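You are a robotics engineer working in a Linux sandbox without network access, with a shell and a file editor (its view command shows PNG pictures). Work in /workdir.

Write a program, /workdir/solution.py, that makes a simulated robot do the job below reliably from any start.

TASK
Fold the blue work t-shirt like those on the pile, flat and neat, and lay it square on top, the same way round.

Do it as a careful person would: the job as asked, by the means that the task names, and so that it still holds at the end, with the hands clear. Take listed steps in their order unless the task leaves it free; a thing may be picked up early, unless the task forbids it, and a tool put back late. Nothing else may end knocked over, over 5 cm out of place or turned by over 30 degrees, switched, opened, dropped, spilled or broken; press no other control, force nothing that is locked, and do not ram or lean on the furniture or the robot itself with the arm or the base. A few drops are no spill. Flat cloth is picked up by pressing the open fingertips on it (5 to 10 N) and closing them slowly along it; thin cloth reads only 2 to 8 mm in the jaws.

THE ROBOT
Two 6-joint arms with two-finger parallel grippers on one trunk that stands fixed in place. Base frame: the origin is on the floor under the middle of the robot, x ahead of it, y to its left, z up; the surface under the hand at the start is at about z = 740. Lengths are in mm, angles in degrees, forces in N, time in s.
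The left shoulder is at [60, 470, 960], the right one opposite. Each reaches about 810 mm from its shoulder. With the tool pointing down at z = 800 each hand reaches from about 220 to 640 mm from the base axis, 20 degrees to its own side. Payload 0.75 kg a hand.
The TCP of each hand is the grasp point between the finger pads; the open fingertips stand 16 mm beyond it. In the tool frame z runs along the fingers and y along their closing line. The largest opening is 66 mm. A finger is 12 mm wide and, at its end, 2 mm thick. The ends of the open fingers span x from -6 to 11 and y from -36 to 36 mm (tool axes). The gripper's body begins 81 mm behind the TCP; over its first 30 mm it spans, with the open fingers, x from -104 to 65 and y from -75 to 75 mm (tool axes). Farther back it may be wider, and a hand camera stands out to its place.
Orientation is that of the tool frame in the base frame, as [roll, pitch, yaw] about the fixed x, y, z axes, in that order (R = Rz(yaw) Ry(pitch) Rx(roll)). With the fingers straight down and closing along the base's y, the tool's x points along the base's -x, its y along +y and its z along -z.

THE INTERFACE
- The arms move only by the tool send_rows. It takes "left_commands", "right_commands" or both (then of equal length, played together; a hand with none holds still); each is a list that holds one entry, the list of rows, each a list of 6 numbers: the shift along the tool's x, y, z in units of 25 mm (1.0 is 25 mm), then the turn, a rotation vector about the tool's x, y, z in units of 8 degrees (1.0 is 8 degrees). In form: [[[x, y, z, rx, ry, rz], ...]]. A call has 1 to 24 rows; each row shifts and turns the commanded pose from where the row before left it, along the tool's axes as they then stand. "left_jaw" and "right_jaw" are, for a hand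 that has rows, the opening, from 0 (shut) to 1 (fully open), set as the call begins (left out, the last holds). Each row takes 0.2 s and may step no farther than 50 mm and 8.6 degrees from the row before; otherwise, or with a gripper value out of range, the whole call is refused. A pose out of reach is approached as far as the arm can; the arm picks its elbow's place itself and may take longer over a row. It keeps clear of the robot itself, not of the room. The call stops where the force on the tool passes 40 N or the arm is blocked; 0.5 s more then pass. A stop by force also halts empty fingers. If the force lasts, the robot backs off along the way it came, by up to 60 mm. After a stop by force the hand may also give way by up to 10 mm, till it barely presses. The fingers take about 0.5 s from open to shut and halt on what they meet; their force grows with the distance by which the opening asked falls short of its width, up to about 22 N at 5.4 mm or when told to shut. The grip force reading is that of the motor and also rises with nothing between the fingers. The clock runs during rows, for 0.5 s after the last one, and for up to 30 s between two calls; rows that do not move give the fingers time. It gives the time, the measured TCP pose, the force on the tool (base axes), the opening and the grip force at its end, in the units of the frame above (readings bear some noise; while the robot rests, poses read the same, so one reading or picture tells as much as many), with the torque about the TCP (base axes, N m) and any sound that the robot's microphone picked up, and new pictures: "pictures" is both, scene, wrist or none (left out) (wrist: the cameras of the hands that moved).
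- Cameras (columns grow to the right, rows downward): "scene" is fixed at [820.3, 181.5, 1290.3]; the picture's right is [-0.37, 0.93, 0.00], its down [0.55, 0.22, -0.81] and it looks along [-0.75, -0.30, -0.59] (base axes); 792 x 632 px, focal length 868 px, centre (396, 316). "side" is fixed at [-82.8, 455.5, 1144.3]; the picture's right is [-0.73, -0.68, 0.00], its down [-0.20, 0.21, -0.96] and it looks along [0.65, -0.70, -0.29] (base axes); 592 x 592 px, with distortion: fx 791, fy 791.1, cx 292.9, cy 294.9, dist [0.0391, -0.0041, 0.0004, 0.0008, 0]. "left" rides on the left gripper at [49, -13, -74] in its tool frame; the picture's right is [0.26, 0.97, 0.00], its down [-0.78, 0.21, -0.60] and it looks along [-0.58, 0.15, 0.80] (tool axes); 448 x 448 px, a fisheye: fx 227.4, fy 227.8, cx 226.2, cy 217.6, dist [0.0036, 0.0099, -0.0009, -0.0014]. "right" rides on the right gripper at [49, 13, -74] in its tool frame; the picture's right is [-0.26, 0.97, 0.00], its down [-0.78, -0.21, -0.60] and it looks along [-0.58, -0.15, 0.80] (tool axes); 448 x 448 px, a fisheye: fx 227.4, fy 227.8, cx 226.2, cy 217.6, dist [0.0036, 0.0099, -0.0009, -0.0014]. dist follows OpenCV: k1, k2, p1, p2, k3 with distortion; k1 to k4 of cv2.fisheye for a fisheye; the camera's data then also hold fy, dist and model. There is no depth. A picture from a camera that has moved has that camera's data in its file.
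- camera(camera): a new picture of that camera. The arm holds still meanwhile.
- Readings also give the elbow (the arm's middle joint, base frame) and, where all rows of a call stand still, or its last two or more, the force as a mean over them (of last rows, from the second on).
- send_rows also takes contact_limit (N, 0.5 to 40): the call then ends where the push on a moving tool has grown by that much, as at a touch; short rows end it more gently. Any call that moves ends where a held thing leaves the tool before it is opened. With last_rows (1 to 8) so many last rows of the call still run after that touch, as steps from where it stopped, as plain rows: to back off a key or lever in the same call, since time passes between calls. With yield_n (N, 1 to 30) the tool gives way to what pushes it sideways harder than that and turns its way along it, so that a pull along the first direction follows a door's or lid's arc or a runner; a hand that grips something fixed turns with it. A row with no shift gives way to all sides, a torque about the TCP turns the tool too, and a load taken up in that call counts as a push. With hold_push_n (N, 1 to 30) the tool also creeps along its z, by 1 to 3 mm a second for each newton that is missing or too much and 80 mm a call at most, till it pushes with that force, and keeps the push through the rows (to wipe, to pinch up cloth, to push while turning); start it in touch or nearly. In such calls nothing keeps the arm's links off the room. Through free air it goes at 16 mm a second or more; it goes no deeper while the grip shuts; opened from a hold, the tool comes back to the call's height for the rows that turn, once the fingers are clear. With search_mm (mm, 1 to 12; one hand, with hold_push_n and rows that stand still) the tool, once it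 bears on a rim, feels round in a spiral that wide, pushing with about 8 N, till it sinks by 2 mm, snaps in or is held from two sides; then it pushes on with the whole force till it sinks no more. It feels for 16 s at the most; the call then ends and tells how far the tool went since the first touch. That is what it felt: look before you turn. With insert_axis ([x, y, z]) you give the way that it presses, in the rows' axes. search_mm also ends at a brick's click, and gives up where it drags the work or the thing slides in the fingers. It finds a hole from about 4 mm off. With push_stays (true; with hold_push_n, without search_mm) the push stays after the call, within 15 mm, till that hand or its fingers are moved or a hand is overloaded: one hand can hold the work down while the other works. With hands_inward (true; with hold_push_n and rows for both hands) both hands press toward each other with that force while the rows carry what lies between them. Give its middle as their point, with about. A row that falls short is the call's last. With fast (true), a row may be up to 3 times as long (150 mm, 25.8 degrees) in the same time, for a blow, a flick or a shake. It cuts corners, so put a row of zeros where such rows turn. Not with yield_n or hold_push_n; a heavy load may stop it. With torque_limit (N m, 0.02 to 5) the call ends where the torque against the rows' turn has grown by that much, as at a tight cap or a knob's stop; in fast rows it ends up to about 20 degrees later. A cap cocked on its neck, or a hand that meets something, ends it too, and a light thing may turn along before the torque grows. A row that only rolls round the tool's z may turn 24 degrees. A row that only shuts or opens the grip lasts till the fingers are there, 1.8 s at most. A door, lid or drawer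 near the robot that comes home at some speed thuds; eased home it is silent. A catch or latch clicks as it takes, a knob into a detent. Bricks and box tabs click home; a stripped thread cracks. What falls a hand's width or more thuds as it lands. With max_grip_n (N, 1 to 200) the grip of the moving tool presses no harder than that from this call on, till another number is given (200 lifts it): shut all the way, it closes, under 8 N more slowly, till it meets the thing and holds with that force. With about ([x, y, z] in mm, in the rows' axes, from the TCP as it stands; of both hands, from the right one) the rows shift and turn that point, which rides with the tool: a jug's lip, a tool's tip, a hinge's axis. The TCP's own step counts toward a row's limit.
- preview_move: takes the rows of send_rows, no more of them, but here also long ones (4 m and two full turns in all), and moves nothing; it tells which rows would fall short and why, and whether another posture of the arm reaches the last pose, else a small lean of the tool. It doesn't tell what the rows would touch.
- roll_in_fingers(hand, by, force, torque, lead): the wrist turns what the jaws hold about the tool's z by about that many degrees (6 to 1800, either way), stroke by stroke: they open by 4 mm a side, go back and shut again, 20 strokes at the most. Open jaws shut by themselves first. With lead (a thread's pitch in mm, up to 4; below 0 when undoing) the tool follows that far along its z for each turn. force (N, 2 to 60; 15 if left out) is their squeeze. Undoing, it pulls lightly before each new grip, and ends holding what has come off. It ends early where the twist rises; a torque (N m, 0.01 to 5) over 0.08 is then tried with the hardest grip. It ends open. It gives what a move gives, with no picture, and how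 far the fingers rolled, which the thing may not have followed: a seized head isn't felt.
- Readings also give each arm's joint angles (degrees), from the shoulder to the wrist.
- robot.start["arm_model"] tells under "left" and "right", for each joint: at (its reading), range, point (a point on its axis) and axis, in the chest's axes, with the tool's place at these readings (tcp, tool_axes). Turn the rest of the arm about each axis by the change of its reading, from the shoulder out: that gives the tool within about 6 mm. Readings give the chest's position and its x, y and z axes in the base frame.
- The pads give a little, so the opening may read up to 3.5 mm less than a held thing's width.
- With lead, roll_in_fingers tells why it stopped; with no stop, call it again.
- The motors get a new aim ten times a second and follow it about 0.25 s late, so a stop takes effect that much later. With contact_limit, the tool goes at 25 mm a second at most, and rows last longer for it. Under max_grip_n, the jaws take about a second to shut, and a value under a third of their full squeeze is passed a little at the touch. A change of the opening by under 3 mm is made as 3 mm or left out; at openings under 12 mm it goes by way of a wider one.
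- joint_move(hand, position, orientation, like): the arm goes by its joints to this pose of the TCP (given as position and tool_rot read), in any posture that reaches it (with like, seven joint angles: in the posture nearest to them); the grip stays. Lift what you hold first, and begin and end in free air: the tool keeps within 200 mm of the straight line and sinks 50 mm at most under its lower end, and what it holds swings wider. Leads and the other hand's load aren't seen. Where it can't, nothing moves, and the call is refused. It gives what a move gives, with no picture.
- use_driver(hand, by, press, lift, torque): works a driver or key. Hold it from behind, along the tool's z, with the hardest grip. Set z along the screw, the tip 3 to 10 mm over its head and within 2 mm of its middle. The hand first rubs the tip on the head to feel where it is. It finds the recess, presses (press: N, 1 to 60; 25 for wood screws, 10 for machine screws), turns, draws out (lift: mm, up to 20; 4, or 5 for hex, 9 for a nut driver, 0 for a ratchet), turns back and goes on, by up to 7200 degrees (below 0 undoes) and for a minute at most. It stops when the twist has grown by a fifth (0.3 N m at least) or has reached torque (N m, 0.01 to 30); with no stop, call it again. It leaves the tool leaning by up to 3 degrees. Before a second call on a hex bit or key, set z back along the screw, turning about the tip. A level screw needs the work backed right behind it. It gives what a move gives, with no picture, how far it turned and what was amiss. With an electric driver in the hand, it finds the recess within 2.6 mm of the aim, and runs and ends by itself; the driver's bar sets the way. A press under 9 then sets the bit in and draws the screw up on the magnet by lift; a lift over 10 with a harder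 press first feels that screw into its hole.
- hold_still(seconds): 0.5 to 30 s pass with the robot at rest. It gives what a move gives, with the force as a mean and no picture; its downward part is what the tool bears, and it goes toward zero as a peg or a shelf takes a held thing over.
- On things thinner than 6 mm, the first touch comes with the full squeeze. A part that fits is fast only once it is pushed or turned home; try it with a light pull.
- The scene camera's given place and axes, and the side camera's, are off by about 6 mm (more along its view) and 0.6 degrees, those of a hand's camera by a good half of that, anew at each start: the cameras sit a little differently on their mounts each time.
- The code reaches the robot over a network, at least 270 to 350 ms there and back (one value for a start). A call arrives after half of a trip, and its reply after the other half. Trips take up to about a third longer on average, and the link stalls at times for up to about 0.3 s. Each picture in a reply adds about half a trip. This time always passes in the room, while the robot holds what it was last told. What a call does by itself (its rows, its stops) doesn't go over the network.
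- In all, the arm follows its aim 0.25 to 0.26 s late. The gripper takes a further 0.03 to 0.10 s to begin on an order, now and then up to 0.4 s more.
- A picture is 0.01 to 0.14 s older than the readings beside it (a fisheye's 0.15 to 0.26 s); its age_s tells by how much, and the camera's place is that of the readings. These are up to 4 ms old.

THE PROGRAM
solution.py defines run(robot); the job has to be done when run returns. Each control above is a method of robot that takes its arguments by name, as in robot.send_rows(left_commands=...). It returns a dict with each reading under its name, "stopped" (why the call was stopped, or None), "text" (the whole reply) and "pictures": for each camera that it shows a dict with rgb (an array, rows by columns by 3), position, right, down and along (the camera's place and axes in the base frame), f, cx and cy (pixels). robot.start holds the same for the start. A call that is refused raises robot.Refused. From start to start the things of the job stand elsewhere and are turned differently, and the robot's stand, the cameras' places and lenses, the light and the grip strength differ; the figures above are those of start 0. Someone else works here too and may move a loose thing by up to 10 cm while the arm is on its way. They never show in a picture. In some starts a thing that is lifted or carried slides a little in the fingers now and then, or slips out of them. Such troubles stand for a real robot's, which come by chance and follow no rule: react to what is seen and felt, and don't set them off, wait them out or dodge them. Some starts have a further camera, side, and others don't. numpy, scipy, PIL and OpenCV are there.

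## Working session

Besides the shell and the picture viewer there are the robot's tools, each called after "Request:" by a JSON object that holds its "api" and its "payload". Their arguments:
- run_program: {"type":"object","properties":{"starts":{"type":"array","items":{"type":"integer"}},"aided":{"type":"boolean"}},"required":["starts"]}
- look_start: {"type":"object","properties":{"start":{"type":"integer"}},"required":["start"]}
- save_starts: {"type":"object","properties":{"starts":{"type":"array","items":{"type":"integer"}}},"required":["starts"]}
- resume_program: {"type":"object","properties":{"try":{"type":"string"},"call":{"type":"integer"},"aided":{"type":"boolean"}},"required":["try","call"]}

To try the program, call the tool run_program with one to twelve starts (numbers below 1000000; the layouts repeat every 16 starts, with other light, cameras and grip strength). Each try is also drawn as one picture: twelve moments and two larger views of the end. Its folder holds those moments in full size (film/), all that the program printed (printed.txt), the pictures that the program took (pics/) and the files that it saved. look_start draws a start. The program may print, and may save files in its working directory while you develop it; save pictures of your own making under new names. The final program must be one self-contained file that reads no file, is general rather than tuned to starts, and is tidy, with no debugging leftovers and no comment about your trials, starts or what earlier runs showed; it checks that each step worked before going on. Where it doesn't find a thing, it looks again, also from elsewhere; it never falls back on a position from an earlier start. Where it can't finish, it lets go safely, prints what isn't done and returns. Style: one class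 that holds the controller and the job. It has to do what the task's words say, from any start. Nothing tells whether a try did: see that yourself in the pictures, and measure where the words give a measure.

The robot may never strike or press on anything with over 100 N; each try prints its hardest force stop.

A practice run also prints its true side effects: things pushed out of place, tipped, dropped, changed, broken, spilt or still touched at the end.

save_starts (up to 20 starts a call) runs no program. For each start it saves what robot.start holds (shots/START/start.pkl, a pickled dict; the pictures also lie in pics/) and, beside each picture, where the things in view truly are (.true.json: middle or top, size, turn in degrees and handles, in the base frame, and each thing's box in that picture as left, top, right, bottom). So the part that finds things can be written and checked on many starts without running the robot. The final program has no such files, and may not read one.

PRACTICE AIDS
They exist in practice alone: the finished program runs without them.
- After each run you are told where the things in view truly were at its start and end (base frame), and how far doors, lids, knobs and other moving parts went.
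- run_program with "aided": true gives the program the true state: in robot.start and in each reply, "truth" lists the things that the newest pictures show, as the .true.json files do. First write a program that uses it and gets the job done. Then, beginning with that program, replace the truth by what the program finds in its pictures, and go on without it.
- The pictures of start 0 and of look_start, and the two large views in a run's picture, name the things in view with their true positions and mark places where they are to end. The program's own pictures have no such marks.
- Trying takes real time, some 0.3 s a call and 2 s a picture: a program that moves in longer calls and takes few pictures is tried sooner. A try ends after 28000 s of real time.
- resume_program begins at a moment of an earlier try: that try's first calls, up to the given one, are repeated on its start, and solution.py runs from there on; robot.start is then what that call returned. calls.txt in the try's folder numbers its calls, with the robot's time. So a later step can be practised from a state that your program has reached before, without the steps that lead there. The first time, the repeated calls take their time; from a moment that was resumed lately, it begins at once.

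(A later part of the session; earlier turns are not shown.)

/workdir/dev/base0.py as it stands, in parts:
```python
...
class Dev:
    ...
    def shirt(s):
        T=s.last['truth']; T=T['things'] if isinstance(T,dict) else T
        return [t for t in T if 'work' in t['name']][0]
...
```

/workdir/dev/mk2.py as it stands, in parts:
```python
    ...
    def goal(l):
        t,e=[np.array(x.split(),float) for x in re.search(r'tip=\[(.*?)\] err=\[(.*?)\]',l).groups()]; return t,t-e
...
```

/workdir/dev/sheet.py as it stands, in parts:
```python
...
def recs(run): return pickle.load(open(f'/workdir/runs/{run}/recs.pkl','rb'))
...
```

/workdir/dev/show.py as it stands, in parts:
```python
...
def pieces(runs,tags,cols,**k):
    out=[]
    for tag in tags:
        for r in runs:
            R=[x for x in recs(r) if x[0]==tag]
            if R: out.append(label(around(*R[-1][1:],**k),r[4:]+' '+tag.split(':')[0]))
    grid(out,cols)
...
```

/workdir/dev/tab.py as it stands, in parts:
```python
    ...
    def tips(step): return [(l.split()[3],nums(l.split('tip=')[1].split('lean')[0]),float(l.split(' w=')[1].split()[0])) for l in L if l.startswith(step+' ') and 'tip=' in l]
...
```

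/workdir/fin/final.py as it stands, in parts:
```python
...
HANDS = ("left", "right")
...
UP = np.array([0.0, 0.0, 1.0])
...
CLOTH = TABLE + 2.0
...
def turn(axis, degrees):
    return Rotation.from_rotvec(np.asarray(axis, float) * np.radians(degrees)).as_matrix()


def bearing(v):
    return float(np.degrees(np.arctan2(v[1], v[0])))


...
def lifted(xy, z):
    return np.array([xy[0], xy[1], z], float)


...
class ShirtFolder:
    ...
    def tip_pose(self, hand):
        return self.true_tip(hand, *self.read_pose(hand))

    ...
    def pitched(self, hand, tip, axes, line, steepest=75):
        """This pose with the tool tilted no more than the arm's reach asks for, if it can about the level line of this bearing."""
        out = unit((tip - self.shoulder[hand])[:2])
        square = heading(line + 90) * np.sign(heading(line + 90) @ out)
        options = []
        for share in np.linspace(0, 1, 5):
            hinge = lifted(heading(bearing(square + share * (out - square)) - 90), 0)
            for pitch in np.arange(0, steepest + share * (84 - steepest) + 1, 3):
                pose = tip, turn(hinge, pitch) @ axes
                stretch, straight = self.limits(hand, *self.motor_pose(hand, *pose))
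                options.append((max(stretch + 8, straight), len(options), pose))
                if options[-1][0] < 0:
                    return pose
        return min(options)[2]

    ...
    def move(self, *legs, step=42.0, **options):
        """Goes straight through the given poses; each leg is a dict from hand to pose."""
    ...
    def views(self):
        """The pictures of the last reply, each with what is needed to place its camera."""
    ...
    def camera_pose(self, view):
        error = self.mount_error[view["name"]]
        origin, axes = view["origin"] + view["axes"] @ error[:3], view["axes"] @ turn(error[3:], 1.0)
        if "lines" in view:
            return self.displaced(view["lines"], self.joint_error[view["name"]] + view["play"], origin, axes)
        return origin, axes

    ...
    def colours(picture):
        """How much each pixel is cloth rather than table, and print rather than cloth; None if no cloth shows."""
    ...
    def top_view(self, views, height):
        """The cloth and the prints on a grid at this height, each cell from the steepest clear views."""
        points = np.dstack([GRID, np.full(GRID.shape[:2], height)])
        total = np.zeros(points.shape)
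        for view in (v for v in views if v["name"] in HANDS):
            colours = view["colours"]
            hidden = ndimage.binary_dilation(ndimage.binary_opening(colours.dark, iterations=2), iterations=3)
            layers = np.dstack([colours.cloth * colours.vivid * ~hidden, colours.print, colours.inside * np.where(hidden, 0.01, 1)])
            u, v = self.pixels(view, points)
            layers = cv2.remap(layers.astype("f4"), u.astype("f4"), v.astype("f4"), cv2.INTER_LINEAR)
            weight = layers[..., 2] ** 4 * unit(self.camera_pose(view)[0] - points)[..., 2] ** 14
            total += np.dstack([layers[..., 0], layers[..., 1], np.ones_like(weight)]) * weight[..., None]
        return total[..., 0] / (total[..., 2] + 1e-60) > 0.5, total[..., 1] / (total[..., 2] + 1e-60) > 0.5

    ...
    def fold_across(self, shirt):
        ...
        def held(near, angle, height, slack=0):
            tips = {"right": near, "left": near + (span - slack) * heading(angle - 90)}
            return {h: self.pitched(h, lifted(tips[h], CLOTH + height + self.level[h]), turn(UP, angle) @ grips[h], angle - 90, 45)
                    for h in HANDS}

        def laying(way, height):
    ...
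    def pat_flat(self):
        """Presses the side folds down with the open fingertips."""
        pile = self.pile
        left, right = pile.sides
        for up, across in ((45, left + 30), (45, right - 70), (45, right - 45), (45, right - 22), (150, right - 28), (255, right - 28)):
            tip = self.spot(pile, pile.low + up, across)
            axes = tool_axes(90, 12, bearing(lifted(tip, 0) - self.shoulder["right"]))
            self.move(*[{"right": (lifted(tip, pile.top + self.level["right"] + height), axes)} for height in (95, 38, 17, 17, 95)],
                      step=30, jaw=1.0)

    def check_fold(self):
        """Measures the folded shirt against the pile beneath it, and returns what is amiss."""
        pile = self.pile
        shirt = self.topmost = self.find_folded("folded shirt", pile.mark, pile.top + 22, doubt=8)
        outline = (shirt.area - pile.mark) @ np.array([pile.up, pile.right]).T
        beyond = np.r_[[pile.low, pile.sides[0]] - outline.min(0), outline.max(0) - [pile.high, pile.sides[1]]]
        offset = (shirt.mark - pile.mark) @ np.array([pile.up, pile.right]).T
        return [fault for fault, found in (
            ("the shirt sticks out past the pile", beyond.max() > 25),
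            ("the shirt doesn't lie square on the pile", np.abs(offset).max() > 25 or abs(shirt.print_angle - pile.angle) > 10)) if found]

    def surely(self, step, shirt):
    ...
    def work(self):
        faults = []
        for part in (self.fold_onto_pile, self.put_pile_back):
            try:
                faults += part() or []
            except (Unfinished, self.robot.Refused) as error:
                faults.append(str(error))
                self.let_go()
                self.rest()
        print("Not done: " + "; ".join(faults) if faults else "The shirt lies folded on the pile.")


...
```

```bash
cd /workdir && python3 - <<'EOF'
s=open('fin/final.py').read()
def rep(a,b):
    global s
    assert s.count(a)==1,(a,s.count(a)); s=s.replace(a,b)
rep('''"""This pose with the tool tilted no more than the arm's reach asks for, if it can about the level line of this bearing."""''',
    '''"""This pose, tilted no more than the arm's reach asks for; if that will do, about the line of this bearing."""''')
rep('''            layers = np.dstack([colours.cloth * colours.vivid * ~hidden, colours.print, colours.inside * np.where(hidden, 0.01, 1)])
''','''            clear = colours.inside * np.where(hidden, 0.01, 1)
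            layers = np.dstack([colours.cloth * colours.vivid * ~hidden, colours.print, clear])
''')
rep('''            return {h: self.pitched(h, lifted(tips[h], CLOTH + height + self.level[h]), turn(UP, angle) @ grips[h], angle - 90, 45)
                    for h in HANDS}
''','''            tips = {h: lifted(tips[h], CLOTH + height + self.level[h]) for h in HANDS}
            return {h: self.pitched(h, tips[h], turn(UP, angle) @ grips[h], angle - 90, 45) for h in HANDS}
''')
rep('''        for up, across in ((45, left + 30), (45, right - 70), (45, right - 45), (45, right - 22), (150, right - 28), (255, right - 28)):
''','''        for up, across in ((45, left + 30), (45, right - 70), (45, right - 45), (45, right - 22),
                           (150, right - 28), (255, right - 28)):
''')
rep('''            self.move(*[{"right": (lifted(tip, pile.top + self.level["right"] + height), axes)} for height in (95, 38, 17, 17, 95)],
                      step=30, jaw=1.0)
''','''            top = lifted(tip, pile.top + self.level["right"])
            self.move(*[{"right": (top + height * UP, axes)} for height in (95, 38, 17, 17, 95)], step=30, jaw=1.0)
''')
rep('''        return [fault for fault, found in (
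            ("the shirt sticks out past the pile", beyond.max() > 25),
            ("the shirt doesn't lie square on the pile", np.abs(offset).max() > 25 or abs(shirt.print_angle - pile.angle) > 10)) if found]
''','''        faults = []
        if beyond.max() > 25:
            faults.append("the shirt sticks out past the pile")
        if np.abs(offset).max() > 25 or abs(shirt.print_angle - pile.angle) > 10:
            faults.append("the shirt doesn't lie square on the pile")
        return faults
''')
open('fin/final.py','w').write(s)
EOF
cat > dev/devf.py <<'EOF'

import pickle, time, traceback
np.set_printoptions(precision=1, suppress=True, linewidth=190)
class Counted:
    def __init__(s,r): s.r=r; s.n=0; s.start=r.start; s.Refused=r.Refused
    def __getattr__(s,k):
        f=getattr(s.r,k)
        def g(**a): s.n+=1; return f(**a)
        return g
class Dev(ShirtFolder):
    def __init__(s,robot):
        s.logf=open('log.txt','w'); s.recs=[]; s.truth={}
        super().__init__(Counted(robot))
    def say(s,*a): print(*a,file=s.logf,flush=True)
    def stack_names(s): return '/'.join([f.name for f in traceback.extract_stack() if f.name in STEPS][-2:])
    def follow(s,paths,**k):
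        ok=super().follow(paths,**k); r=s.reading
        extra=[l for l in r['text'].split('\n') if not l.startswith(('clock','left_','right_','chest','left joints allow','right joints allow','pictures','truth'))]
        if any(extra): s.say('   TEXT',' | '.join(extra)[:900])
        for h in paths:
            p,R=s.tip_pose(h); g,G=s.goal[h]
            s.say(f"{s.stack_names():24s} #{s.robot.n} t={r['clock']:.1f} {h[0]} tip={p} err={p-g} lean={np.degrees(np.arccos(-R[2,2])):.0f} F={np.array(r[h+'_wrist_force'])} w={r[h+'_gripper_width']} g={r[h+'_gripper_force']} q={np.array(r[h+'_joint angles']).round()[[1,3,4,5,6]]} {r['stopped'] or ''}")
        return ok
    def keep(s,tag,views,piece=None):
        out=[]
        for v in views:
            o,A=s.camera_pose(v); c=dict(v['picture']); c.update(position=o,right=A[:,0],down=A[:,1],along=A[:,2]); out.append((v['name'],c))
        s.recs.append((tag,out,dict(s.truth,piece=piece and s.plain(piece)))); pickle.dump(s.recs,open('recs.pkl','wb'))
    @staticmethod
    def plain(p): return {k:np.round(v,2).tolist() for k,v in vars(p).items() if k not in ('cells','views','area')}
    def state(s,tag,**pieces):
        s.say('STATE',tag,repr(dict(call=s.robot.n,t=s.reading['clock'],joint_error={k:v.round(3).tolist() for k,v in s.joint_error.items()},mount_error={k:v.round(3).tolist() for k,v in s.mount_error.items()},level={h:float(v) for h,v in s.level.items()},pile=s.pile and s.plain(s.pile),aim={h:(s.aim[h][0].round(2).tolist(),s.aim[h][1].round(6).tolist()) for h in HANDS},pieces={k:s.plain(p) for k,p in pieces.items()})))
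    def find(s,name,*a,**k):
        t=time.process_time(); p=super().find(name,*a,**k); tag=s.stack_names()+':'+name
        s.say(f"FOUND {tag} mark={p.mark} top={p.top:.1f} ang={p.angle:.1f} tri={p.print_angle:.1f} low={p.low:.0f} high={p.high:.0f} sides={p.sides} L={p.length:.0f} W={p.width:.0f} mid={p.middle} cpu={time.process_time()-t:.1f}")
        s.keep(tag,p.views[-4:] if a[0] else p.views,p); s.state(tag,last=p); return p
    def calibrate(s,*a):
        r=super().calibrate(*a); s.say('cal',r,s.joint_error); return r
    def push_pile(s,*a):
        r=super().push_pile(*a); s.say('PUSHED expect',s.pile.middle+r); return r
    def find_pile(s,*a):
        super().find_pile(*a); s.say('PILE',s.pile.middle,round(s.pile.angle,1))
    def check_fold(s):
        r=super().check_fold(); p,t=s.pile,s.topmost; o=(t.area-p.mark)@np.array([p.up,p.right]).T
        s.say('CHECK',r,np.r_[[p.low,p.sides[0]]-o.min(0),o.max(0)-[p.high,p.sides[1]]],(t.mark-p.mark)@np.array([p.up,p.right]).T,round(t.print_angle-p.angle,1)); return r
STEPS=('survey','draw_within_reach','take_by_side','draw_aside','fold_across','fold_sides','pat_flat','check_fold','put_pile_back','let_go','push_pile','slide_pile','pinch','release','look')
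def run(robot):
    Dev(robot).work()
EOF
sed -e "s/^        for q in (f.pile,f.shirt)\[:1+f.on\].*/        for q in (f.pile,f.shirt)[:1+f.on]: q['mark']=q['mark']+r/" -e "/wrap('note'/d" dev/fake.py > dev/fakef.py
cat fin/final.py dev/devf.py > solution.py; python3 dev/fakef.py 13 12 5; grep -A100 "check_fold" tmp/f/log.txt | grep -v STATE | cut -c1-170 | tail -42; awk 'length>128{print FILENAME": "FNR": "length}' fin/final.py
```

```text
The shirt lies folded on the pile.
calls 88 clock 239
Not done: the pile doesn't slide to its place
calls 104 clock 265
The shirt lies folded on the pile.
calls 106 clock 289
push_pile/push_pile      #86 t=215.1 l tip=[404.7 138.1 875. ] err=[-0.  0.  0.] lean=32 F=[0 0 8] w=66.0 g=0.0 q=[ 31.  48.  -0. 102.  62.] 
push_pile/push_pile      #86 t=215.1 r tip=[ 380. -380. 1080.] err=[-0. -0.  0.] lean=0 F=[0 0 8] w=66.0 g=0.1 q=[10. 83. -0. 88. 17.] 
push_pile/push_pile      #87 t=217.0 l tip=[404.7 138.1 745. ] err=[-0.  0.  0.] lean=32 F=[0 0 8] w=66.0 g=0.0 q=[ 31.  48.  -0. 102.  62.] 
push_pile/push_pile      #88 t=221.6 l tip=[ 408.1 -143.4  745. ] err=[-0.  0. -0.] lean=37 F=[0 0 8] w=66.0 g=0.0 q=[ 31.  48.  -0. 102.  62.] 
push_pile/push_pile      #89 t=223.9 l tip=[396.7 -99.9 875. ] err=[-0.  0. -0.] lean=32 F=[0 0 8] w=66.0 g=0.0 q=[ 31.  48.  -0. 102.  62.] 
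PUSHED expect [ 452.9 -287.8]
slide_pile/look          #90 t=225.7 r tip=[ 425.2 -287.5 1132. ] err=[-0. -0.  0.] lean=0 F=[0 0 8] w=66.0 g=0.1 q=[10. 83. -0. 88. 17.] 
slide_pile/look          #91 t=228.8 r tip=[ 425.2 -287.5 1132. ] err=[-0. -0.  0.] lean=0 F=[0 0 8] w=66.0 g=0.1 q=[10. 83. -0. 88. 17.] 
FOUND put_pile_back/slide_pile:pile mark=[ 425.  -287.6] top=794.8 ang=0.6 tri=0.0 low=-156 high=213 sides=[-143.8  143.7] L=369 W=288 mid=[ 453.2 -287.3] cpu=0.4
PILE [ 452.8 -287.8] 0.6
push_pile/push_pile      #92 t=234.0 l tip=[ 380.  380. 1080.] err=[ 0. -0.  0.] lean=0 F=[0 0 8] w=66.0 g=0.0 q=[ 31.  48.  -0. 102.  62.] 
push_pile/push_pile      #92 t=234.0 r tip=[ 426.2 -109.   879. ] err=[-0. -0.  0.] lean=28 F=[0 0 8] w=66.0 g=0.1 q=[10. 83. -0. 88. 17.] 
push_pile/push_pile      #93 t=235.9 r tip=[ 426.2 -109.   749. ] err=[-0. -0.  0.] lean=29 F=[0 0 8] w=66.0 g=0.1 q=[10. 83. -0. 88. 17.] 
push_pile/push_pile      #94 t=239.5 r tip=[ 419.5 -318.5  753.4] err=[-0. -0.  0.] lean=32 F=[0 0 8] w=66.0 g=0.1 q=[10. 83. -0. 88. 17.] 
push_pile/push_pile      #95 t=241.8 r tip=[ 407.  -275.3  883.4] err=[-0. -0.  0.] lean=32 F=[0 0 8] w=66.0 g=0.1 q=[10. 83. -0. 88. 17.] 
PUSHED expect [ 485.5 -456.7]
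slide_pile/look          #96 t=246.8 r tip=[ 457.7 -456.5 1132. ] err=[-0. -0.  0.] lean=0 F=[0 0 8] w=66.0 g=0.1 q=[10. 83. -0. 88. 17.] 
slide_pile/look          #97 t=249.9 r tip=[ 457.7 -456.5 1132. ] err=[-0. -0.  0.] lean=0 F=[0 0 8] w=66.0 g=0.1 q=[10. 83. -0. 88. 17.] 
FOUND put_pile_back/slide_pile:pile mark=[ 457.5 -456.4] top=794.8 ang=-0.6 tri=0.0 low=-156 high=211 sides=[-144.2  142.3] L=368 W=287 mid=[ 485.  -455.7] cpu=0.4
PILE [ 485.3 -456.6] 0.6
push_pile/push_pile      #98 t=253.3 l tip=[ 380.  380. 1080.] err=[ 0. -0.  0.] lean=0 F=[0 0 8] w=66.0 g=0.0 q=[ 31.  48.  -0. 102.  62.] 
push_pile/push_pile      #98 t=253.3 r tip=[ 452.6 -277.9  879. ] err=[-0. -0.  0.] lean=32 F=[0 0 8] w=66.0 g=0.1 q=[10. 83. -0. 88. 17.] 
push_pile/push_pile      #99 t=255.2 r tip=[ 452.6 -277.9  749. ] err=[-0. -0.  0.] lean=32 F=[0 0 8] w=66.0 g=0.1 q=[10. 83. -0. 88. 17.] 
push_pile/push_pile      #100 t=257.8 r tip=[ 438.5 -406.5  749.6] err=[-0. -0.  0.] lean=32 F=[0 0 8] w=66.0 g=0.1 q=[10. 83. -0. 88. 17.] 
push_pile/push_pile      #101 t=260.1 r tip=[ 429.8 -362.4  879.6] err=[-0. -0.  0.] lean=32 F=[0 0 8] w=66.0 g=0.1 q=[10. 83. -0. 88. 17.] 
PUSHED expect [ 498.2 -548.7]
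slide_pile/look          #102 t=265.1 r tip=[ 470.4 -548.5 1132. ] err=[-0. -0.  0.] lean=0 F=[0 0 8] w=66.0 g=0.1 q=[10. 83. -0. 88. 17.] 
slide_pile/look          #103 t=268.2 r tip=[ 470.4 -548.5 1132. ] err=[-0. -0.  0.] lean=0 F=[0 0 8] w=66.0 g=0.1 q=[10. 83. -0. 88. 17.] 
FOUND put_pile_back/slide_pile:pile mark=[ 470.5 -548.5] top=794.8 ang=-0.6 tri=0.1 low=-157 high=212 sides=[-144.7  142.8] L=369 W=288 mid=[ 498.2 -547.8] cpu=0.4
PILE [ 498.3 -548.6] 0.6
push_pile/push_pile      #104 t=271.6 l tip=[ 380.  380. 1080.] err=[ 0. -0.  0.] lean=0 F=[0 0 8] w=66.0 g=0.0 q=[ 31.  48.  -0. 102.  62.] 
push_pile/push_pile      #104 t=271.6 r tip=[ 496.7 -369.6  879. ] err=[-0. -0.  0.] lean=32 F=[0 0 8] w=66.0 g=0.1 q=[10. 83. -0. 88. 17.] 
push_pile/push_pile      #105 t=273.5 r tip=[ 496.7 -369.6  749. ] err=[-0. -0.  0.] lean=32 F=[0 0 8] w=66.0 g=0.1 q=[10. 83. -0. 88. 17.] 
push_pile/push_pile      #106 t=275.9 r tip=[ 502.3 -474.6  749.7] err=[-0. -0.  0.] lean=32 F=[0 0 8] w=66.0 g=0.1 q=[10. 83. -0. 88. 17.] 
push_pile/push_pile      #107 t=278.2 r tip=[ 501.9 -429.6  879.7] err=[-0. -0.  0.] lean=32 F=[0 0 8] w=66.0 g=0.1 q=[10. 83. -0. 88. 17.] 
PUSHED expect [ 503.3 -625.6]
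slide_pile/look          #108 t=283.4 r tip=[ 462.8 -620.7 1131.8] err=[-0. -0.  0.] lean=2 F=[0 0 8] w=66.0 g=0.1 q=[10. 83. -0. 88. 17.] 
slide_pile/look          #109 t=286.5 r tip=[ 462.8 -620.7 1131.8] err=[-0. -0.  0.] lean=2 F=[0 0 8] w=66.0 g=0.1 q=[10. 83. -0. 88. 17.] 
FOUND put_pile_back/slide_pile:pile mark=[ 475.5 -625.3] top=794.8 ang=0.6 tri=-0.0 low=-157 high=212 sides=[-144.   143.5] L=369 W=288 mid=[ 503.2 -624.8] cpu=0.4
PILE [ 503.3 -625.5] 0.5
put_pile_back            #110 t=288.7 l tip=[ 380.  380. 1080.] err=[ 0. -0.  0.] lean=0 F=[0 0 8] w=66.0 g=0.0 q=[ 31.  48.  -0. 102.  62.] 
put_pile_back            #110 t=288.7 r tip=[ 380. -380. 1080.] err=[-0. -0.  0.] lean=0 F=[0 0 8] w=66.0 g=0.1 q=[10. 83. -0. 88. 17.] 
fin/final.py: 716: 130
```

Request:
{"api": "run_program", "payload": {"starts": [32,33,34,35,36,37,38,39,40,41,42,43], "aided": false}}

```text
start 32: the program ran to its end; ended at 280 s after 105 calls; force stops 0; side effects: none; picture: runs/029_start32/film.png
truly, at the start (base frame, mm): blue work t-shirt middle [438.0, 6.0, 744.0], its own corners (two of the hem, then the upper outer ends) [[238.0, -364.0, 742.0], [605.0, -352.0, 742.0], [695.0, 200.0, 742.0], [211.0, 178.0, 658.0]], the middle of its top edge [445.0, 316.0, 742.0], 78% lying open; folded blue t-shirt middle [447.0, -536.0, 769.0], turned -88.0 degrees; folded blue t-shirt middle [440.0, -530.0, 750.0], turned -91.0 degrees
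truly, at the end (base frame, mm): blue work t-shirt middle [432.0, -541.0, 791.0], its own corners (two of the hem, then the upper outer ends) [[580.0, -491.0, 781.0], [556.0, -571.0, 781.0], [502.0, -513.0, 780.0], [483.0, -579.0, 805.0]], the middle of its top edge [612.0, -543.0, 781.0], 28% lying open; folded blue t-shirt middle [445.0, -527.0, 769.0], turned -90.0 degrees; folded blue t-shirt middle [439.0, -528.0, 750.0], turned -92.0 degrees
The shirt lies folded on the pile.

start 33: the program ran to its end; ended at 305 s after 108 calls; force stops 0; side effects: none; picture: runs/029_start33/film.png
truly, at the start (base frame, mm): blue work t-shirt middle [438.0, -94.0, 744.0], its own corners (two of the hem, then the upper outer ends) [[238.0, -464.0, 742.0], [605.0, -452.0, 742.0], [695.0, 100.0, 742.0], [211.0, 78.0, 658.0]], the middle of its top edge [445.0, 216.0, 742.0], 78% lying open; folded blue t-shirt middle [466.0, -627.0, 769.0], turned -87.0 degrees; folded blue t-shirt middle [460.0, -622.0, 750.0], turned -90.0 degrees
truly, at the end (base frame, mm): blue work t-shirt middle [455.0, -637.0, 791.0], its own corners (two of the hem, then the upper outer ends) [[613.0, -581.0, 781.0], [576.0, -662.0, 781.0], [502.0, -590.0, 780.0], [516.0, -680.0, 795.0]], the middle of its top edge [632.0, -637.0, 781.0], 28% lying open; folded blue t-shirt middle [471.0, -617.0, 769.0], turned -88.0 degrees; folded blue t-shirt middle [464.0, -620.0, 750.0], turned -90.0 degrees
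The shirt lies folded on the pile.

start 34: the program ran to its end; ended at 279 s after 103 calls; force stops 0; side effects: none; picture: runs/029_start34/film.png
truly, at the start (base frame, mm): blue work t-shirt middle [438.0, 6.0, 744.0], its own corners (two of the hem, then the upper outer ends) [[238.0, -364.0, 742.0], [605.0, -351.0, 742.0], [694.0, 200.0, 742.0], [211.0, 178.0, 658.0]], the middle of its top edge [445.0, 316.0, 742.0], 78% lying open
truly, at the end (base frame, mm): blue work t-shirt middle [438.0, -536.0, 789.0], its own corners (two of the hem, then the upper outer ends) [[573.0, -470.0, 781.0], [556.0, -577.0, 789.0], [504.0, -495.0, 780.0], [499.0, -565.0, 789.0]], the middle of its top edge [624.0, -527.0, 781.0], 31% lying open; folded blue t-shirt middle [452.0, -515.0, 769.0], turned -87.0 degrees; folded blue t-shirt middle [445.0, -517.0, 750.0], turned -88.0 degrees
The shirt lies folded on the pile.

start 35: the program ran to its end; ended at 306 s after 112 calls; force stops 0; side effects: none; picture: runs/029_start35/film.png
truly, at the start (base frame, mm): blue work t-shirt middle [438.0, -44.0, 744.0], its own corners (two of the hem, then the upper outer ends) [[238.0, -414.0, 742.0], [605.0, -402.0, 742.0], [695.0, 150.0, 742.0], [211.0, 128.0, 658.0]], the middle of its top edge [445.0, 266.0, 742.0], 78% lying open; folded blue t-shirt middle [476.0, -575.0, 769.0], turned -88.0 degrees
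truly, at the end (base frame, mm): blue work t-shirt middle [465.0, -584.0, 792.0], its own corners (two of the hem, then the upper outer ends) [[606.0, -545.0, 781.0], [584.0, -625.0, 792.0], [528.0, -551.0, 780.0], [509.0, -632.0, 800.0]], the middle of its top edge [643.0, -585.0, 781.0], 28% lying open; folded blue t-shirt middle [470.0, -565.0, 769.0], turned -90.0 degrees; folded blue t-shirt middle [463.0, -560.0, 750.0], turned -92.0 degrees
The shirt lies folded on the pile.

start 36: the program ran to its end; ended at 286 s after 104 calls; force stops 0; side effects: none; picture: runs/029_start36/film.png
truly, at the start (base frame, mm): blue work t-shirt middle [438.0, 6.0, 744.0], its own corners (two of the hem, then the upper outer ends) [[238.0, -364.0, 742.0], [605.0, -352.0, 742.0], [695.0, 200.0, 742.0], [211.0, 178.0, 658.0]], the middle of its top edge [445.0, 316.0, 742.0], 78% lying open
truly, at the end (base frame, mm): blue work t-shirt middle [489.0, -538.0, 790.0], its own corners (two of the hem, then the upper outer ends) [[633.0, -479.0, 781.0], [609.0, -561.0, 781.0], [549.0, -506.0, 780.0], [561.0, -573.0, 789.0]], the middle of its top edge [673.0, -539.0, 781.0], 30% lying open; folded blue t-shirt middle [510.0, -532.0, 769.0], turned -89.0 degrees; folded blue t-shirt middle [504.0, -532.0, 750.0], turned -91.0 degrees
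The shirt lies folded on the pile.

start 37: the program ran to its end; ended at 309 s after 112 calls; force stops 0; side effects: none; picture: runs/029_start37/film.png
truly, at the start (base frame, mm): blue work t-shirt middle [438.0, -94.0, 744.0], its own corners (two of the hem, then the upper outer ends) [[238.0, -464.0, 742.0], [605.0, -452.0, 742.0], [695.0, 100.0, 742.0], [211.0, 78.0, 658.0]], the middle of its top edge [445.0, 216.0, 742.0], 78% lying open
truly, at the end (base frame, mm): blue work t-shirt middle [493.0, -618.0, 791.0], its own corners (two of the hem, then the upper outer ends) [[645.0, -574.0, 781.0], [611.0, -661.0, 781.0], [562.0, -585.0, 780.0], [556.0, -663.0, 790.0]], the middle of its top edge [676.0, -625.0, 781.0], 29% lying open; folded blue t-shirt middle [517.0, -612.0, 769.0], turned -91.0 degrees; folded blue t-shirt middle [511.0, -609.0, 750.0], turned -92.0 degrees
The shirt lies folded on the pile.

start 38: the program ran to its end; ended at 318 s after 113 calls; force stops 0; side effects: none; picture: runs/029_start38/film.png
truly, at the start (base frame, mm): blue work t-shirt middle [438.0, -94.0, 744.0], its own corners (two of the hem, then the upper outer ends) [[238.0, -464.0, 742.0], [605.0, -452.0, 742.0], [695.0, 100.0, 742.0], [211.0, 78.0, 658.0]], the middle of its top edge [445.0, 216.0, 742.0], 78% lying open; folded blue t-shirt middle [456.0, -632.0, 769.0], turned -91.0 degrees; folded blue t-shirt middle [450.0, -627.0, 750.0], turned -94.0 degrees
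truly, at the end (base frame, mm): blue work t-shirt middle [438.0, -639.0, 791.0], its own corners (two of the hem, then the upper outer ends) [[593.0, -610.0, 784.0], [550.0, -699.0, 780.0], [492.0, -604.0, 780.0], [492.0, -697.0, 799.0]], the middle of its top edge [613.0, -653.0, 782.0], 28% lying open; folded blue t-shirt middle [455.0, -620.0, 769.0], turned -93.0 degrees; folded blue t-shirt middle [448.0, -619.0, 750.0], turned -94.0 degrees
The shirt lies folded on the pile.

start 39: the program ran to its end; ended at 314 s after 108 calls; force stops 0; side effects: none; picture: runs/029_start39/film.png
truly, at the start (base frame, mm): blue work t-shirt middle [438.0, -44.0, 744.0], its own corners (two of the hem, then the upper outer ends) [[238.0, -414.0, 742.0], [605.0, -402.0, 742.0], [695.0, 150.0, 742.0], [211.0, 128.0, 658.0]], the middle of its top edge [445.0, 266.0, 742.0], 78% lying open
truly, at the end (base frame, mm): blue work t-shirt middle [454.0, -571.0, 791.0], its own corners (two of the hem, then the upper outer ends) [[596.0, -520.0, 781.0], [571.0, -591.0, 784.0], [531.0, -533.0, 780.0], [512.0, -609.0, 800.0]], the middle of its top edge [631.0, -586.0, 781.0], 29% lying open; folded blue t-shirt middle [474.0, -567.0, 769.0], turned -89.0 degrees; folded blue t-shirt middle [468.0, -565.0, 750.0], turned -90.0 degrees
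The shirt lies folded on the pile.

start 40: the program ran to its end; ended at 304 s after 111 calls; force stops 0; side effects: none; picture: runs/029_start40/film.png
truly, at the start (base frame, mm): blue work t-shirt middle [438.0, 56.0, 744.0], its own corners (two of the hem, then the upper outer ends) [[238.0, -314.0, 742.0], [605.0, -302.0, 742.0], [695.0, 250.0, 742.0], [211.0, 228.0, 658.0]], the middle of its top edge [445.0, 366.0, 742.0], 78% lying open
truly, at the end (base frame, mm): blue work t-shirt middle [436.0, -499.0, 791.0], its own corners (two of the hem, then the upper outer ends) [[576.0, -436.0, 781.0], [560.0, -522.0, 780.0], [505.0, -461.0, 780.0], [491.0, -529.0, 791.0]], the middle of its top edge [618.0, -501.0, 781.0], 29% lying open; folded blue t-shirt middle [453.0, -484.0, 769.0], turned -90.0 degrees; folded blue t-shirt middle [446.0, -485.0, 750.0], turned -92.0 degrees
The shirt lies folded on the pile.

start 41: the program ran to its end; ended at 316 s after 111 calls; force stops 0; side effects: none; picture: runs/029_start41/film.png
truly, at the start (base frame, mm): blue work t-shirt middle [438.0, -44.0, 744.0], its own corners (two of the hem, then the upper outer ends) [[238.0, -414.0, 742.0], [605.0, -402.0, 742.0], [695.0, 150.0, 742.0], [211.0, 128.0, 658.0]], the middle of its top edge [445.0, 266.0, 742.0], 78% lying open
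truly, at the end (base frame, mm): blue work t-shirt middle [494.0, -572.0, 789.0], its own corners (two of the hem, then the upper outer ends) [[634.0, -532.0, 780.0], [635.0, -622.0, 780.0], [555.0, -533.0, 780.0], [550.0, -609.0, 787.0]], the middle of its top edge [669.0, -567.0, 781.0], 29% lying open; folded blue t-shirt middle [516.0, -565.0, 769.0], turned -88.0 degrees; folded blue t-shirt middle [508.0, -563.0, 750.0], turned -90.0 degrees
The shirt lies folded on the pile.

start 42: the program ran to its end; ended at 276 s after 98 calls; force stops 0; side effects: none; picture: runs/029_start42/film.png
truly, at the start (base frame, mm): blue work t-shirt middle [438.0, 56.0, 744.0], its own corners (two of the hem, then the upper outer ends) [[238.0, -314.0, 742.0], [605.0, -302.0, 742.0], [695.0, 250.0, 742.0], [211.0, 228.0, 658.0]], the middle of its top edge [445.0, 366.0, 742.0], 78% lying open
truly, at the end (base frame, mm): blue work t-shirt middle [413.0, -478.0, 790.0], its own corners (two of the hem, then the upper outer ends) [[555.0, -424.0, 781.0], [537.0, -499.0, 780.0], [476.0, -447.0, 780.0], [471.0, -515.0, 788.0]], the middle of its top edge [598.0, -482.0, 781.0], 30% lying open; folded blue t-shirt middle [430.0, -467.0, 769.0], turned -90.0 degrees; folded blue t-shirt middle [425.0, -467.0, 750.0], turned -92.0 degrees
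The shirt lies folded on the pile.

start 43: the program ran to its end; ended at 281 s after 105 calls; force stops 0; side effects: none; picture: runs/029_start43/film.png
truly, at the start (base frame, mm): blue work t-shirt middle [438.0, -44.0, 744.0], its own corners (two of the hem, then the upper outer ends) [[238.0, -414.0, 742.0], [605.0, -402.0, 742.0], [695.0, 150.0, 742.0], [211.0, 128.0, 658.0]], the middle of its top edge [445.0, 266.0, 742.0], 78% lying open; folded blue t-shirt middle [476.0, -583.0, 769.0], turned -85.0 degrees; folded blue t-shirt middle [469.0, -578.0, 750.0], turned -88.0 degrees
truly, at the end (base frame, mm): blue work t-shirt middle [463.0, -591.0, 792.0], its own corners (two of the hem, then the upper outer ends) [[602.0, -535.0, 781.0], [590.0, -597.0, 780.0], [519.0, -562.0, 780.0], [508.0, -626.0, 796.0]], the middle of its top edge [640.0, -589.0, 781.0], 28% lying open; folded blue t-shirt middle [480.0, -574.0, 769.0], turned -84.0 degrees; folded blue t-shirt middle [473.0, -572.0, 750.0], turned -86.0 degrees
The shirt lies folded on the pile.
```

```bash
cd /workdir; for k in 32 33 34 35 36 37 38 39 40 41 42 43; do echo "== $k"; grep -h -E "^CHECK|^FOUND (survey:pile|check_fold)" runs/029_start$k/log.txt | cut -c1-200; grep -h -E "^(PUSHED|PILE)" runs/029_start$k/log.txt | tr '\n' ' ' ; echo; grep -c TEXT runs/029_start$k/log.txt; done; cat dev/show.py; cat dev/vis.py | head -60
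```

```text
== 32
FOUND survey:pile mark=[ 419.3 -540.6] top=770.4 ang=1.4 tri=1.9 low=-153 high=203 sides=[-141.   138.8] L=356 W=280 mid=[ 444.5 -538.9] cpu=1.1
FOUND check_fold/check_fold:folded shirt mark=[387.4 -36.1] top=792.5 ang=3.2 tri=4.3 low=-159 high=200 sides=[-147.2  142.9] L=359 W=290 mid=[408.  -32.8] cpu=0.3
CHECK [] [-0.4 13.3  7.   3.8] [ 6.2 -1.8] 3.7
PILE [ 446. -539.] 0.8 PUSHED expect [ 415.8 -181.3] PILE [ 420.6 -175.7] 5.8 PUSHED expect [409.1 -41. ] PILE [406.4 -36.6] 0.6 PUSHED expect [ 424.3 -272.1] PILE [ 433.  -271.2] 7.0 PUSHED expect [ 442.8 -397. ] PILE [ 442.4 -404.3] 0.4 PUSHED expect [ 445.9 -539. ] PILE [ 441.2 -549.6] -2.1 
0
== 33
FOUND survey:pile mark=[ 444.  -626.1] top=768.3 ang=2.4 tri=3.1 low=-154 high=203 sides=[-141.1  139.2] L=357 W=280 mid=[ 468.7 -624.1] cpu=1.2
FOUND check_fold/check_fold:folded shirt mark=[379.1 -32. ] top=791.9 ang=-1.6 tri=-1.1 low=-151 high=196 sides=[-140.9  142.6] L=347 W=283 mid=[401.6 -33.5] cpu=0.3
CHECK [] [ 4.9 12.3 -6.2  1.1] [-0.1 -7.8] -2.1
PILE [ 470.4 -624.8] 2.2 PUSHED expect [ 417.1 -183.6] PILE [ 420.  -179.6] 7.5 PUSHED expect [409. -41.] PILE [404.1 -38.4] 1.0 PUSHED expect [ 427.2 -276.5] PILE [ 432.6 -280.1] 8.8 PUSHED expect [ 459.9 -483.3] PILE [ 463.7 -497.7] 6.2 PUSHED expect [ 470.5 -624.8] PILE [ 474.9 -639.6] 2.7 
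0
== 34
FOUND survey:pile mark=[ 423.  -530.6] top=770.9 ang=2.2 tri=2.9 low=-153 high=202 sides=[-140.5  138.2] L=355 W=279 mid=[ 447.1 -528.5] cpu=1.1
FOUND check_fold/check_fold:folded shirt mark=[386.4 -32.8] top=790.5 ang=2.4 tri=3.8 low=-162 high=208 sides=[-153.9  151. ] L=369 W=305 mid=[409.4 -30.3] cpu=0.3
CHECK [] [ 0.6 19.1 16.4 13.3] [ 8.9 -0. ] 2.1
PILE [ 448.3 -528.6] 2.3 PUSHED expect [ 415.9 -182.9] PILE [ 418.3 -174.5] 6.2 PUSHED expect [409. -41.] PILE [401.6 -31.2] 1.7 PUSHED expect [ 424.2 -279.9] PILE [ 422.7 -286.1] 4.6 PUSHED expect [ 448.3 -528.6] PILE [ 446.3 -536.5] 0.9 
0
== 35
FOUND survey:pile mark=[ 450.2 -577. ] top=770.7 ang=1.2 tri=2.2 low=-153 high=203 sides=[-140.   136.8] L=356 W=277 mid=[ 474.9 -574.9] cpu=1.1
FOUND check_fold/check_fold:folded shirt mark=[395.  -34.2] top=796.0 ang=-1.4 tri=1.5 low=-164 high=199 sides=[-142.8  139.7] L=363 W=282 mid=[412.3 -33. ] cpu=0.3
CHECK [] [-1.8  9.6  9.1  3.9] [13.4 -3.9] 2.3
PILE [ 474.8 -575.4] 0.7 PUSHED expect [ 420.1 -183.2] PILE [ 421.4 -176.3] 9.8 PUSHED expect [409. -41.] PILE [406.3 -36.7] -0.8 PUSHED expect [ 432.8 -274.8] PILE [ 434.4 -277.7] 8.0 PUSHED expect [ 460.7 -433.8] PILE [ 454.5 -443. ] 6.6 PUSHED expect [ 469.5 -531. ] PILE [ 472.7 -541.4] 8.3 PUSHED expect [ 475.2 -575.4] PILE [ 465.5 -586.6] -3.1 
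0
== 36
FOUND survey:pile mark=[ 498.6 -534. ] top=771.0 ang=-0.4 tri=0.5 low=-155 high=204 sides=[-140.4  137.4] L=359 W=278 mid=[ 523.1 -532.7] cpu=1.1
FOUND check_fold/check_fold:folded shirt mark=[379.7 -32. ] top=793.4 ang=4.6 tri=1.9 low=-159 high=205 sides=[-149.   147.2] L=364 W=296 mid=[402.7 -29.2] cpu=0.3
CHECK [] [ 7.9 18.5 -1.6 11.9] [-0.  -2.1] 0.4
PILE [ 523.9 -532.3] 0.3 PUSHED expect [ 455.6 -256.8] PILE [ 457.6 -251.9] 20.4 PUSHED expect [409. -41.] PILE [404.3 -31.9] 1.6 PUSHED expect [ 462.8 -274.5] PILE [ 473.5 -271.5] 21.0 PUSHED expect [ 509.  -391.9] PILE [ 506.  -393.3] 12.0 PUSHED expect [ 523.9 -532.3] PILE [ 519.7 -532.3] 0.9 
0
== 37
FOUND survey:pile mark=[ 484.1 -624. ] top=770.5 ang=-1.0 tri=0.3 low=-155 high=204 sides=[-141.7  137.9] L=359 W=280 mid=[ 508.9 -622.5] cpu=1.0
FOUND check_fold/check_fold:folded shirt mark=[386.4 -32. ] top=794.4 ang=-0.2 tri=-2.0 low=-157 high=200 sides=[-145.4  149.4] L=358 W=295 mid=[407.9 -34.1] cpu=0.3
CHECK [] [ 4.4 11.5 -6.5  9.4] [-1.9 -5.7] -0.6
PILE [ 509.1 -622.6] -1.0 PUSHED expect [ 424.4 -184. ] PILE [ 429.1 -175.4] 12.0 PUSHED expect [410.5 -71.2] PILE [411.3 -65.9] 4.5 PUSHED expect [410.2 -41. ] PILE [413.  -36.5] -1.4 PUSHED expect [ 448.8 -284. ] PILE [ 452.7 -285.5] 13.4 PUSHED expect [ 497.1 -483.1] PILE [ 498.5 -479.5] 8.0 PUSHED expect [ 509.1 -622.6] PILE [ 507.1 -618. ] -2.7 
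0
== 38
FOUND survey:pile mark=[ 426.5 -630.4] top=769.6 ang=-1.6 tri=-0.7 low=-151 high=205 sides=[-139.9  136.4] L=356 W=276 mid=[ 453.4 -629.3] cpu=1.1
FOUND check_fold/check_fold:folded shirt mark=[382.5 -28.4] top=796.3 ang=0.6 tri=-3.5 low=-152 high=195 sides=[-135.9  142.9] L=347 W=279 mid=[404.1 -31.6] cpu=0.3
CHECK [] [ 0.5 12.3 -9.5  8.7] [ 1.5 -9.2] -2.6
PILE [ 455.9 -629.5] -2.8 PUSHED expect [ 417.3 -184.5] PILE [ 424.3 -177.9] 7.1 PUSHED expect [411.8 -86.9] PILE [408.3 -84.3] 6.0 PUSHED expect [406.6 -41. ] PILE [407.8 -36.2] -0.9 PUSHED expect [ 427.8 -286.1] PILE [ 426.3 -289.4] 6.3 PUSHED expect [ 451.1 -489.8] PILE [ 450.8 -497.9] 3.4 PUSHED expect [ 455.8 -629.5] PILE [ 447.  -640.8] -4.3 
0
== 39
FOUND survey:pile mark=[ 446.  -578.4] top=770.4 ang=-0.0 tri=0.5 low=-155 high=203 sides=[-142.2  137.8] L=358 W=280 mid=[ 470.4 -576.2] cpu=1.2
FOUND check_fold/check_fold:folded shirt mark=[381.9 -45.1] top=791.8 ang=-1.4 tri=1.2 low=-158 high=197 sides=[-156.4  131.1] L=355 W=287 mid=[401.8 -32.9] cpu=0.3
CHECK [] [ 7.9  9.6 -3.4  5.5] [0.6 5. ] 0.2
PILE [ 471.6 -575.2] 0.3 PUSHED expect [ 419.7 -183. ] PILE [ 420.9 -176.7] 9.0 PUSHED expect [409. -41.] PILE [405.4 -37.4] 1.1 PUSHED expect [ 433.7 -274.8] PILE [ 442.6 -275.9] 10.8 PUSHED expect [ 464.7 -432.8] PILE [ 462.1 -431.5] 4.7 PUSHED expect [ 471.5 -575.2] PILE [ 474. -570.] 0.3 
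0
== 40
FOUND survey:pile mark=[ 432.8 -494. ] top=770.6 ang=-0.0 tri=0.1 low=-154 high=202 sides=[-140.3  139.7] L=356 W=280 mid=[ 456.6 -493.8] cpu=1.0
FOUND check_fold/check_fold:folded shirt mark=[397.5 -39.2] top=792.8 ang=2.0 tri=2.6 low=-159 high=202 sides=[-149.6  137.2] L=361 W=287 mid=[418.7 -32.3] cpu=0.3
CHECK [] [ 8.5 15.4  3.6  7.6] [ 4.  -0.2] 1.8
PILE [ 456.6 -494.1] -0.2 PUSHED expect [ 420.1 -182. ] PILE [ 431.5 -177.9] 7.9 PUSHED expect [415.1 -87. ] PILE [415.4 -83.9] 9.3 PUSHED expect [411.8 -41. ] PILE [417.5 -38.9] 0.8 PUSHED expect [ 439.  -274.2] PILE [ 452.8 -275.5] 9.5 PUSHED expect [ 457.2 -462.8] PILE [ 449.3 -471.7] -3.1 PUSHED expect [ 448.8 -494. ] PILE [ 446.7 -506.2] -0.4 
0
== 41
FOUND survey:pile mark=[ 482.3 -574.3] top=770.4 ang=0.6 tri=0.7 low=-154 high=201 sides=[-139.9  137.4] L=355 W=277 mid=[ 506.2 -572.8] cpu=1.2
FOUND check_fold/check_fold:folded shirt mark=[398.6 -29.9] top=793.2 ang=1.4 tri=3.0 low=-151 high=198 sides=[-151.1  146.5] L=349 W=298 mid=[421.8 -27. ] cpu=0.3
CHECK [] [ 5.3 18.1 -7.8 10.6] [-4.3 -1.9] 2.3
PILE [ 506.4 -573.4] 0.5 PUSHED expect [ 425.7 -183.5] PILE [ 444.2 -170.5] 12.7 PUSHED expect [425.5 -84.7] PILE [427.5 -81.1] 8.7 PUSHED expect [424.2 -41. ] PILE [426.8 -30.2] 0.8 PUSHED expect [ 458.6 -263.3] PILE [ 470.1 -264.2] 12.6 PUSHED expect [ 498.2 -433.3] PILE [ 495.6 -435.3] 6.0 PUSHED expect [ 506.4 -573.4] PILE [ 508.7 -573.8] 0.9 
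0
== 42
FOUND survey:pile mark=[ 408.6 -477.8] top=770.7 ang=1.0 tri=0.9 low=-155 high=200 sides=[-140.6  138.3] L=355 W=279 mid=[ 431.2 -476.3] cpu=1.0
FOUND check_fold/check_fold:folded shirt mark=[384.  -38.4] top=791.2 ang=1.0 tri=3.3 low=-158 high=209 sides=[-153.3  147.2] L=367 W=300 mid=[409.6 -34.9] cpu=0.3
CHECK [] [ 4.2 14.3 12.7 12.4] [3.6 0.1] 2.8
PILE [ 431.7 -476.2] 1.5 PUSHED expect [ 413.7 -181. ] PILE [ 416.5 -179.4] 4.4 PUSHED expect [409. -41.] PILE [403.1 -36.9] 0.6 PUSHED expect [ 419.2 -287.9] PILE [ 428.1 -290.9] 4.0 PUSHED expect [ 431.7 -476.2] PILE [ 425.9 -481.1] -1.0 
0
== 43
FOUND survey:pile mark=[ 442.4 -584.3] top=770.0 ang=4.6 tri=5.1 low=-154 high=205 sides=[-142.   139.1] L=359 W=281 mid=[ 467.4 -580.8] cpu=1.0
FOUND check_fold/check_fold:folded shirt mark=[386.3 -39.2] top=791.9 ang=-0.8 tri=1.9 low=-157 high=197 sides=[-150.5  139.9] L=353 W=290 mid=[406.5 -34.2] cpu=0.4
CHECK [] [-4.  10.2 -2.5  3.9] [ 6.  -0.2] 2.1
PILE [ 468.4 -581.1] 4.5 PUSHED expect [ 417.1 -184.6] PILE [ 418.1 -179.9] 7.7 PUSHED expect [409. -41.] PILE [405.6 -38. ] -0.1 PUSHED expect [ 427.9 -286.9] PILE [ 427.9 -292.9] 5.7 PUSHED expect [ 450.1 -444.5] PILE [ 451.9 -454.1] 8.0 PUSHED expect [ 468.4 -581.1] PILE [ 469.5 -595.8] 2.9 
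0
import sys; sys.path.insert(0,'/workdir/dev')
from sheet import *
def around(V,T,half=(230,230),res=1.4,z=None):
    p=T['piece']; m=p['middle']; z=z or (p['top']+max(742,p['top']-16))/2
    return mosaic([v for v in V if v[0] in('left','right')],res=res,box=(m[0]-half[0],m[0]+half[0],m[1]-half[1],m[1]+half[1]),z=z)
def pieces(runs,tags,cols,**k):
    out=[]
    for tag in tags:
        for r in runs:
            R=[x for x in recs(r) if x[0]==tag]
            if R: out.append(label(around(*R[-1][1:],**k),r[4:]+' '+tag.split(':')[0]))
    grid(out,cols)
def snaps(runs,tags,cols,cam='scene',scale=.55):
    out=[]
    for r in runs:
        for t,V,T in recs(r):
            if t.startswith('snap') and any(x in t for x in tags) and V[0][0]==cam: out.append(label(cv2.resize(V[0][1]['rgb'],None,fx=scale,fy=scale,interpolation=cv2.INTER_AREA),r[4:]+t[4:]))
    grid(out,cols)
import numpy as np, cv2, json, pickle, os, glob
from PIL import Image
def load(path):
    d=json.load(open(path.replace('.png','.json')))
    d={k:(np.array(v) if isinstance(v,list) else v) for k,v in d.items()}
    d['rgb']=np.array(Image.open(path).convert('RGB'))
    return d
def project(c,P):
    P=np.asarray(P,float); d=P-c['position']
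    x=d@c['right']; y=d@c['down']; z=d@c['along']
    fy=c.get('fy',c['f'])
    if c.get('model')=='fisheye':
        r=np.hypot(x,y)+1e-9; th=np.arctan2(r,z); k=c['dist']
        td=th*(1+k[0]*th**2+k[1]*th**4+k[2]*th**6+k[3]*th**8)
        u=c['cx']+c['f']*td*x/r; v=c['cy']+fy*td*y/r; ok=th<1.15
    else:
        ok=z>1; z=np.where(ok,z,1); a=x/z; b=y/z
        if 'dist' in c and c['dist'] is not None:
            k1,k2,p1,p2,k3=c['dist']; r2=a*a+b*b; s=1+k1*r2+k2*r2**2+k3*r2**3
            ok=ok&(r2<1)
            a,b=a*s+2*p1*a*b+p2*(r2+2*a*a), b*s+p1*(r2+2*b*b)+2*p2*a*b
        u=c['cx']+c['f']*a; v=c['cy']+fy*b
    return u,v,ok
X0,X1,Y0,Y1=100,950,-900,700
def ortho(c,z=742,res=1.5,grid=True,box=None):
    x0,x1,y0,y1=box or (X0,X1,Y0,Y1)
    xs=np.arange(x1,x0,-res); ys=np.arange(y1,y0,-res)
    P=np.stack([*np.meshgrid(xs,ys,indexing='ij'),np.full((len(xs),len(ys)),z)],-1)
    u,v,ok=project(c,P)
    im=cv2.remap(c['rgb'],np.where(ok,u,-9).astype('f4'),np.where(ok,v,-9).astype('f4'),cv2.INTER_CUBIC)
    if grid:
        o=im.copy()
        for x in range(-1000,1500,100):
            r=int((x1-x)/res); cv2.line(o,(0,r),(len(ys),r),(255,0,0),1); cv2.putText(im,str(x),(2,r-2),0,.4,(255,60,0),1);cv2.putText(o,str(x),(2,r-2),0,.4,(255,60,0),1)
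        for y in range(-1000,1500,100):
            q=int((y1-y)/res); cv2.line(o,(q,0),(q,len(xs)),(255,0,0),1); cv2.putText(im,str(y),(q+2,12),0,.4,(255,60,0),1);cv2.putText(o,str(y),(q+2,12),0,.4,(255,60,0),1)
        im=cv2.addWeighted(im,.7,o,.3,0)
    return im
def save(p,im): Image.fromarray(im).save(p,quality=90)
```

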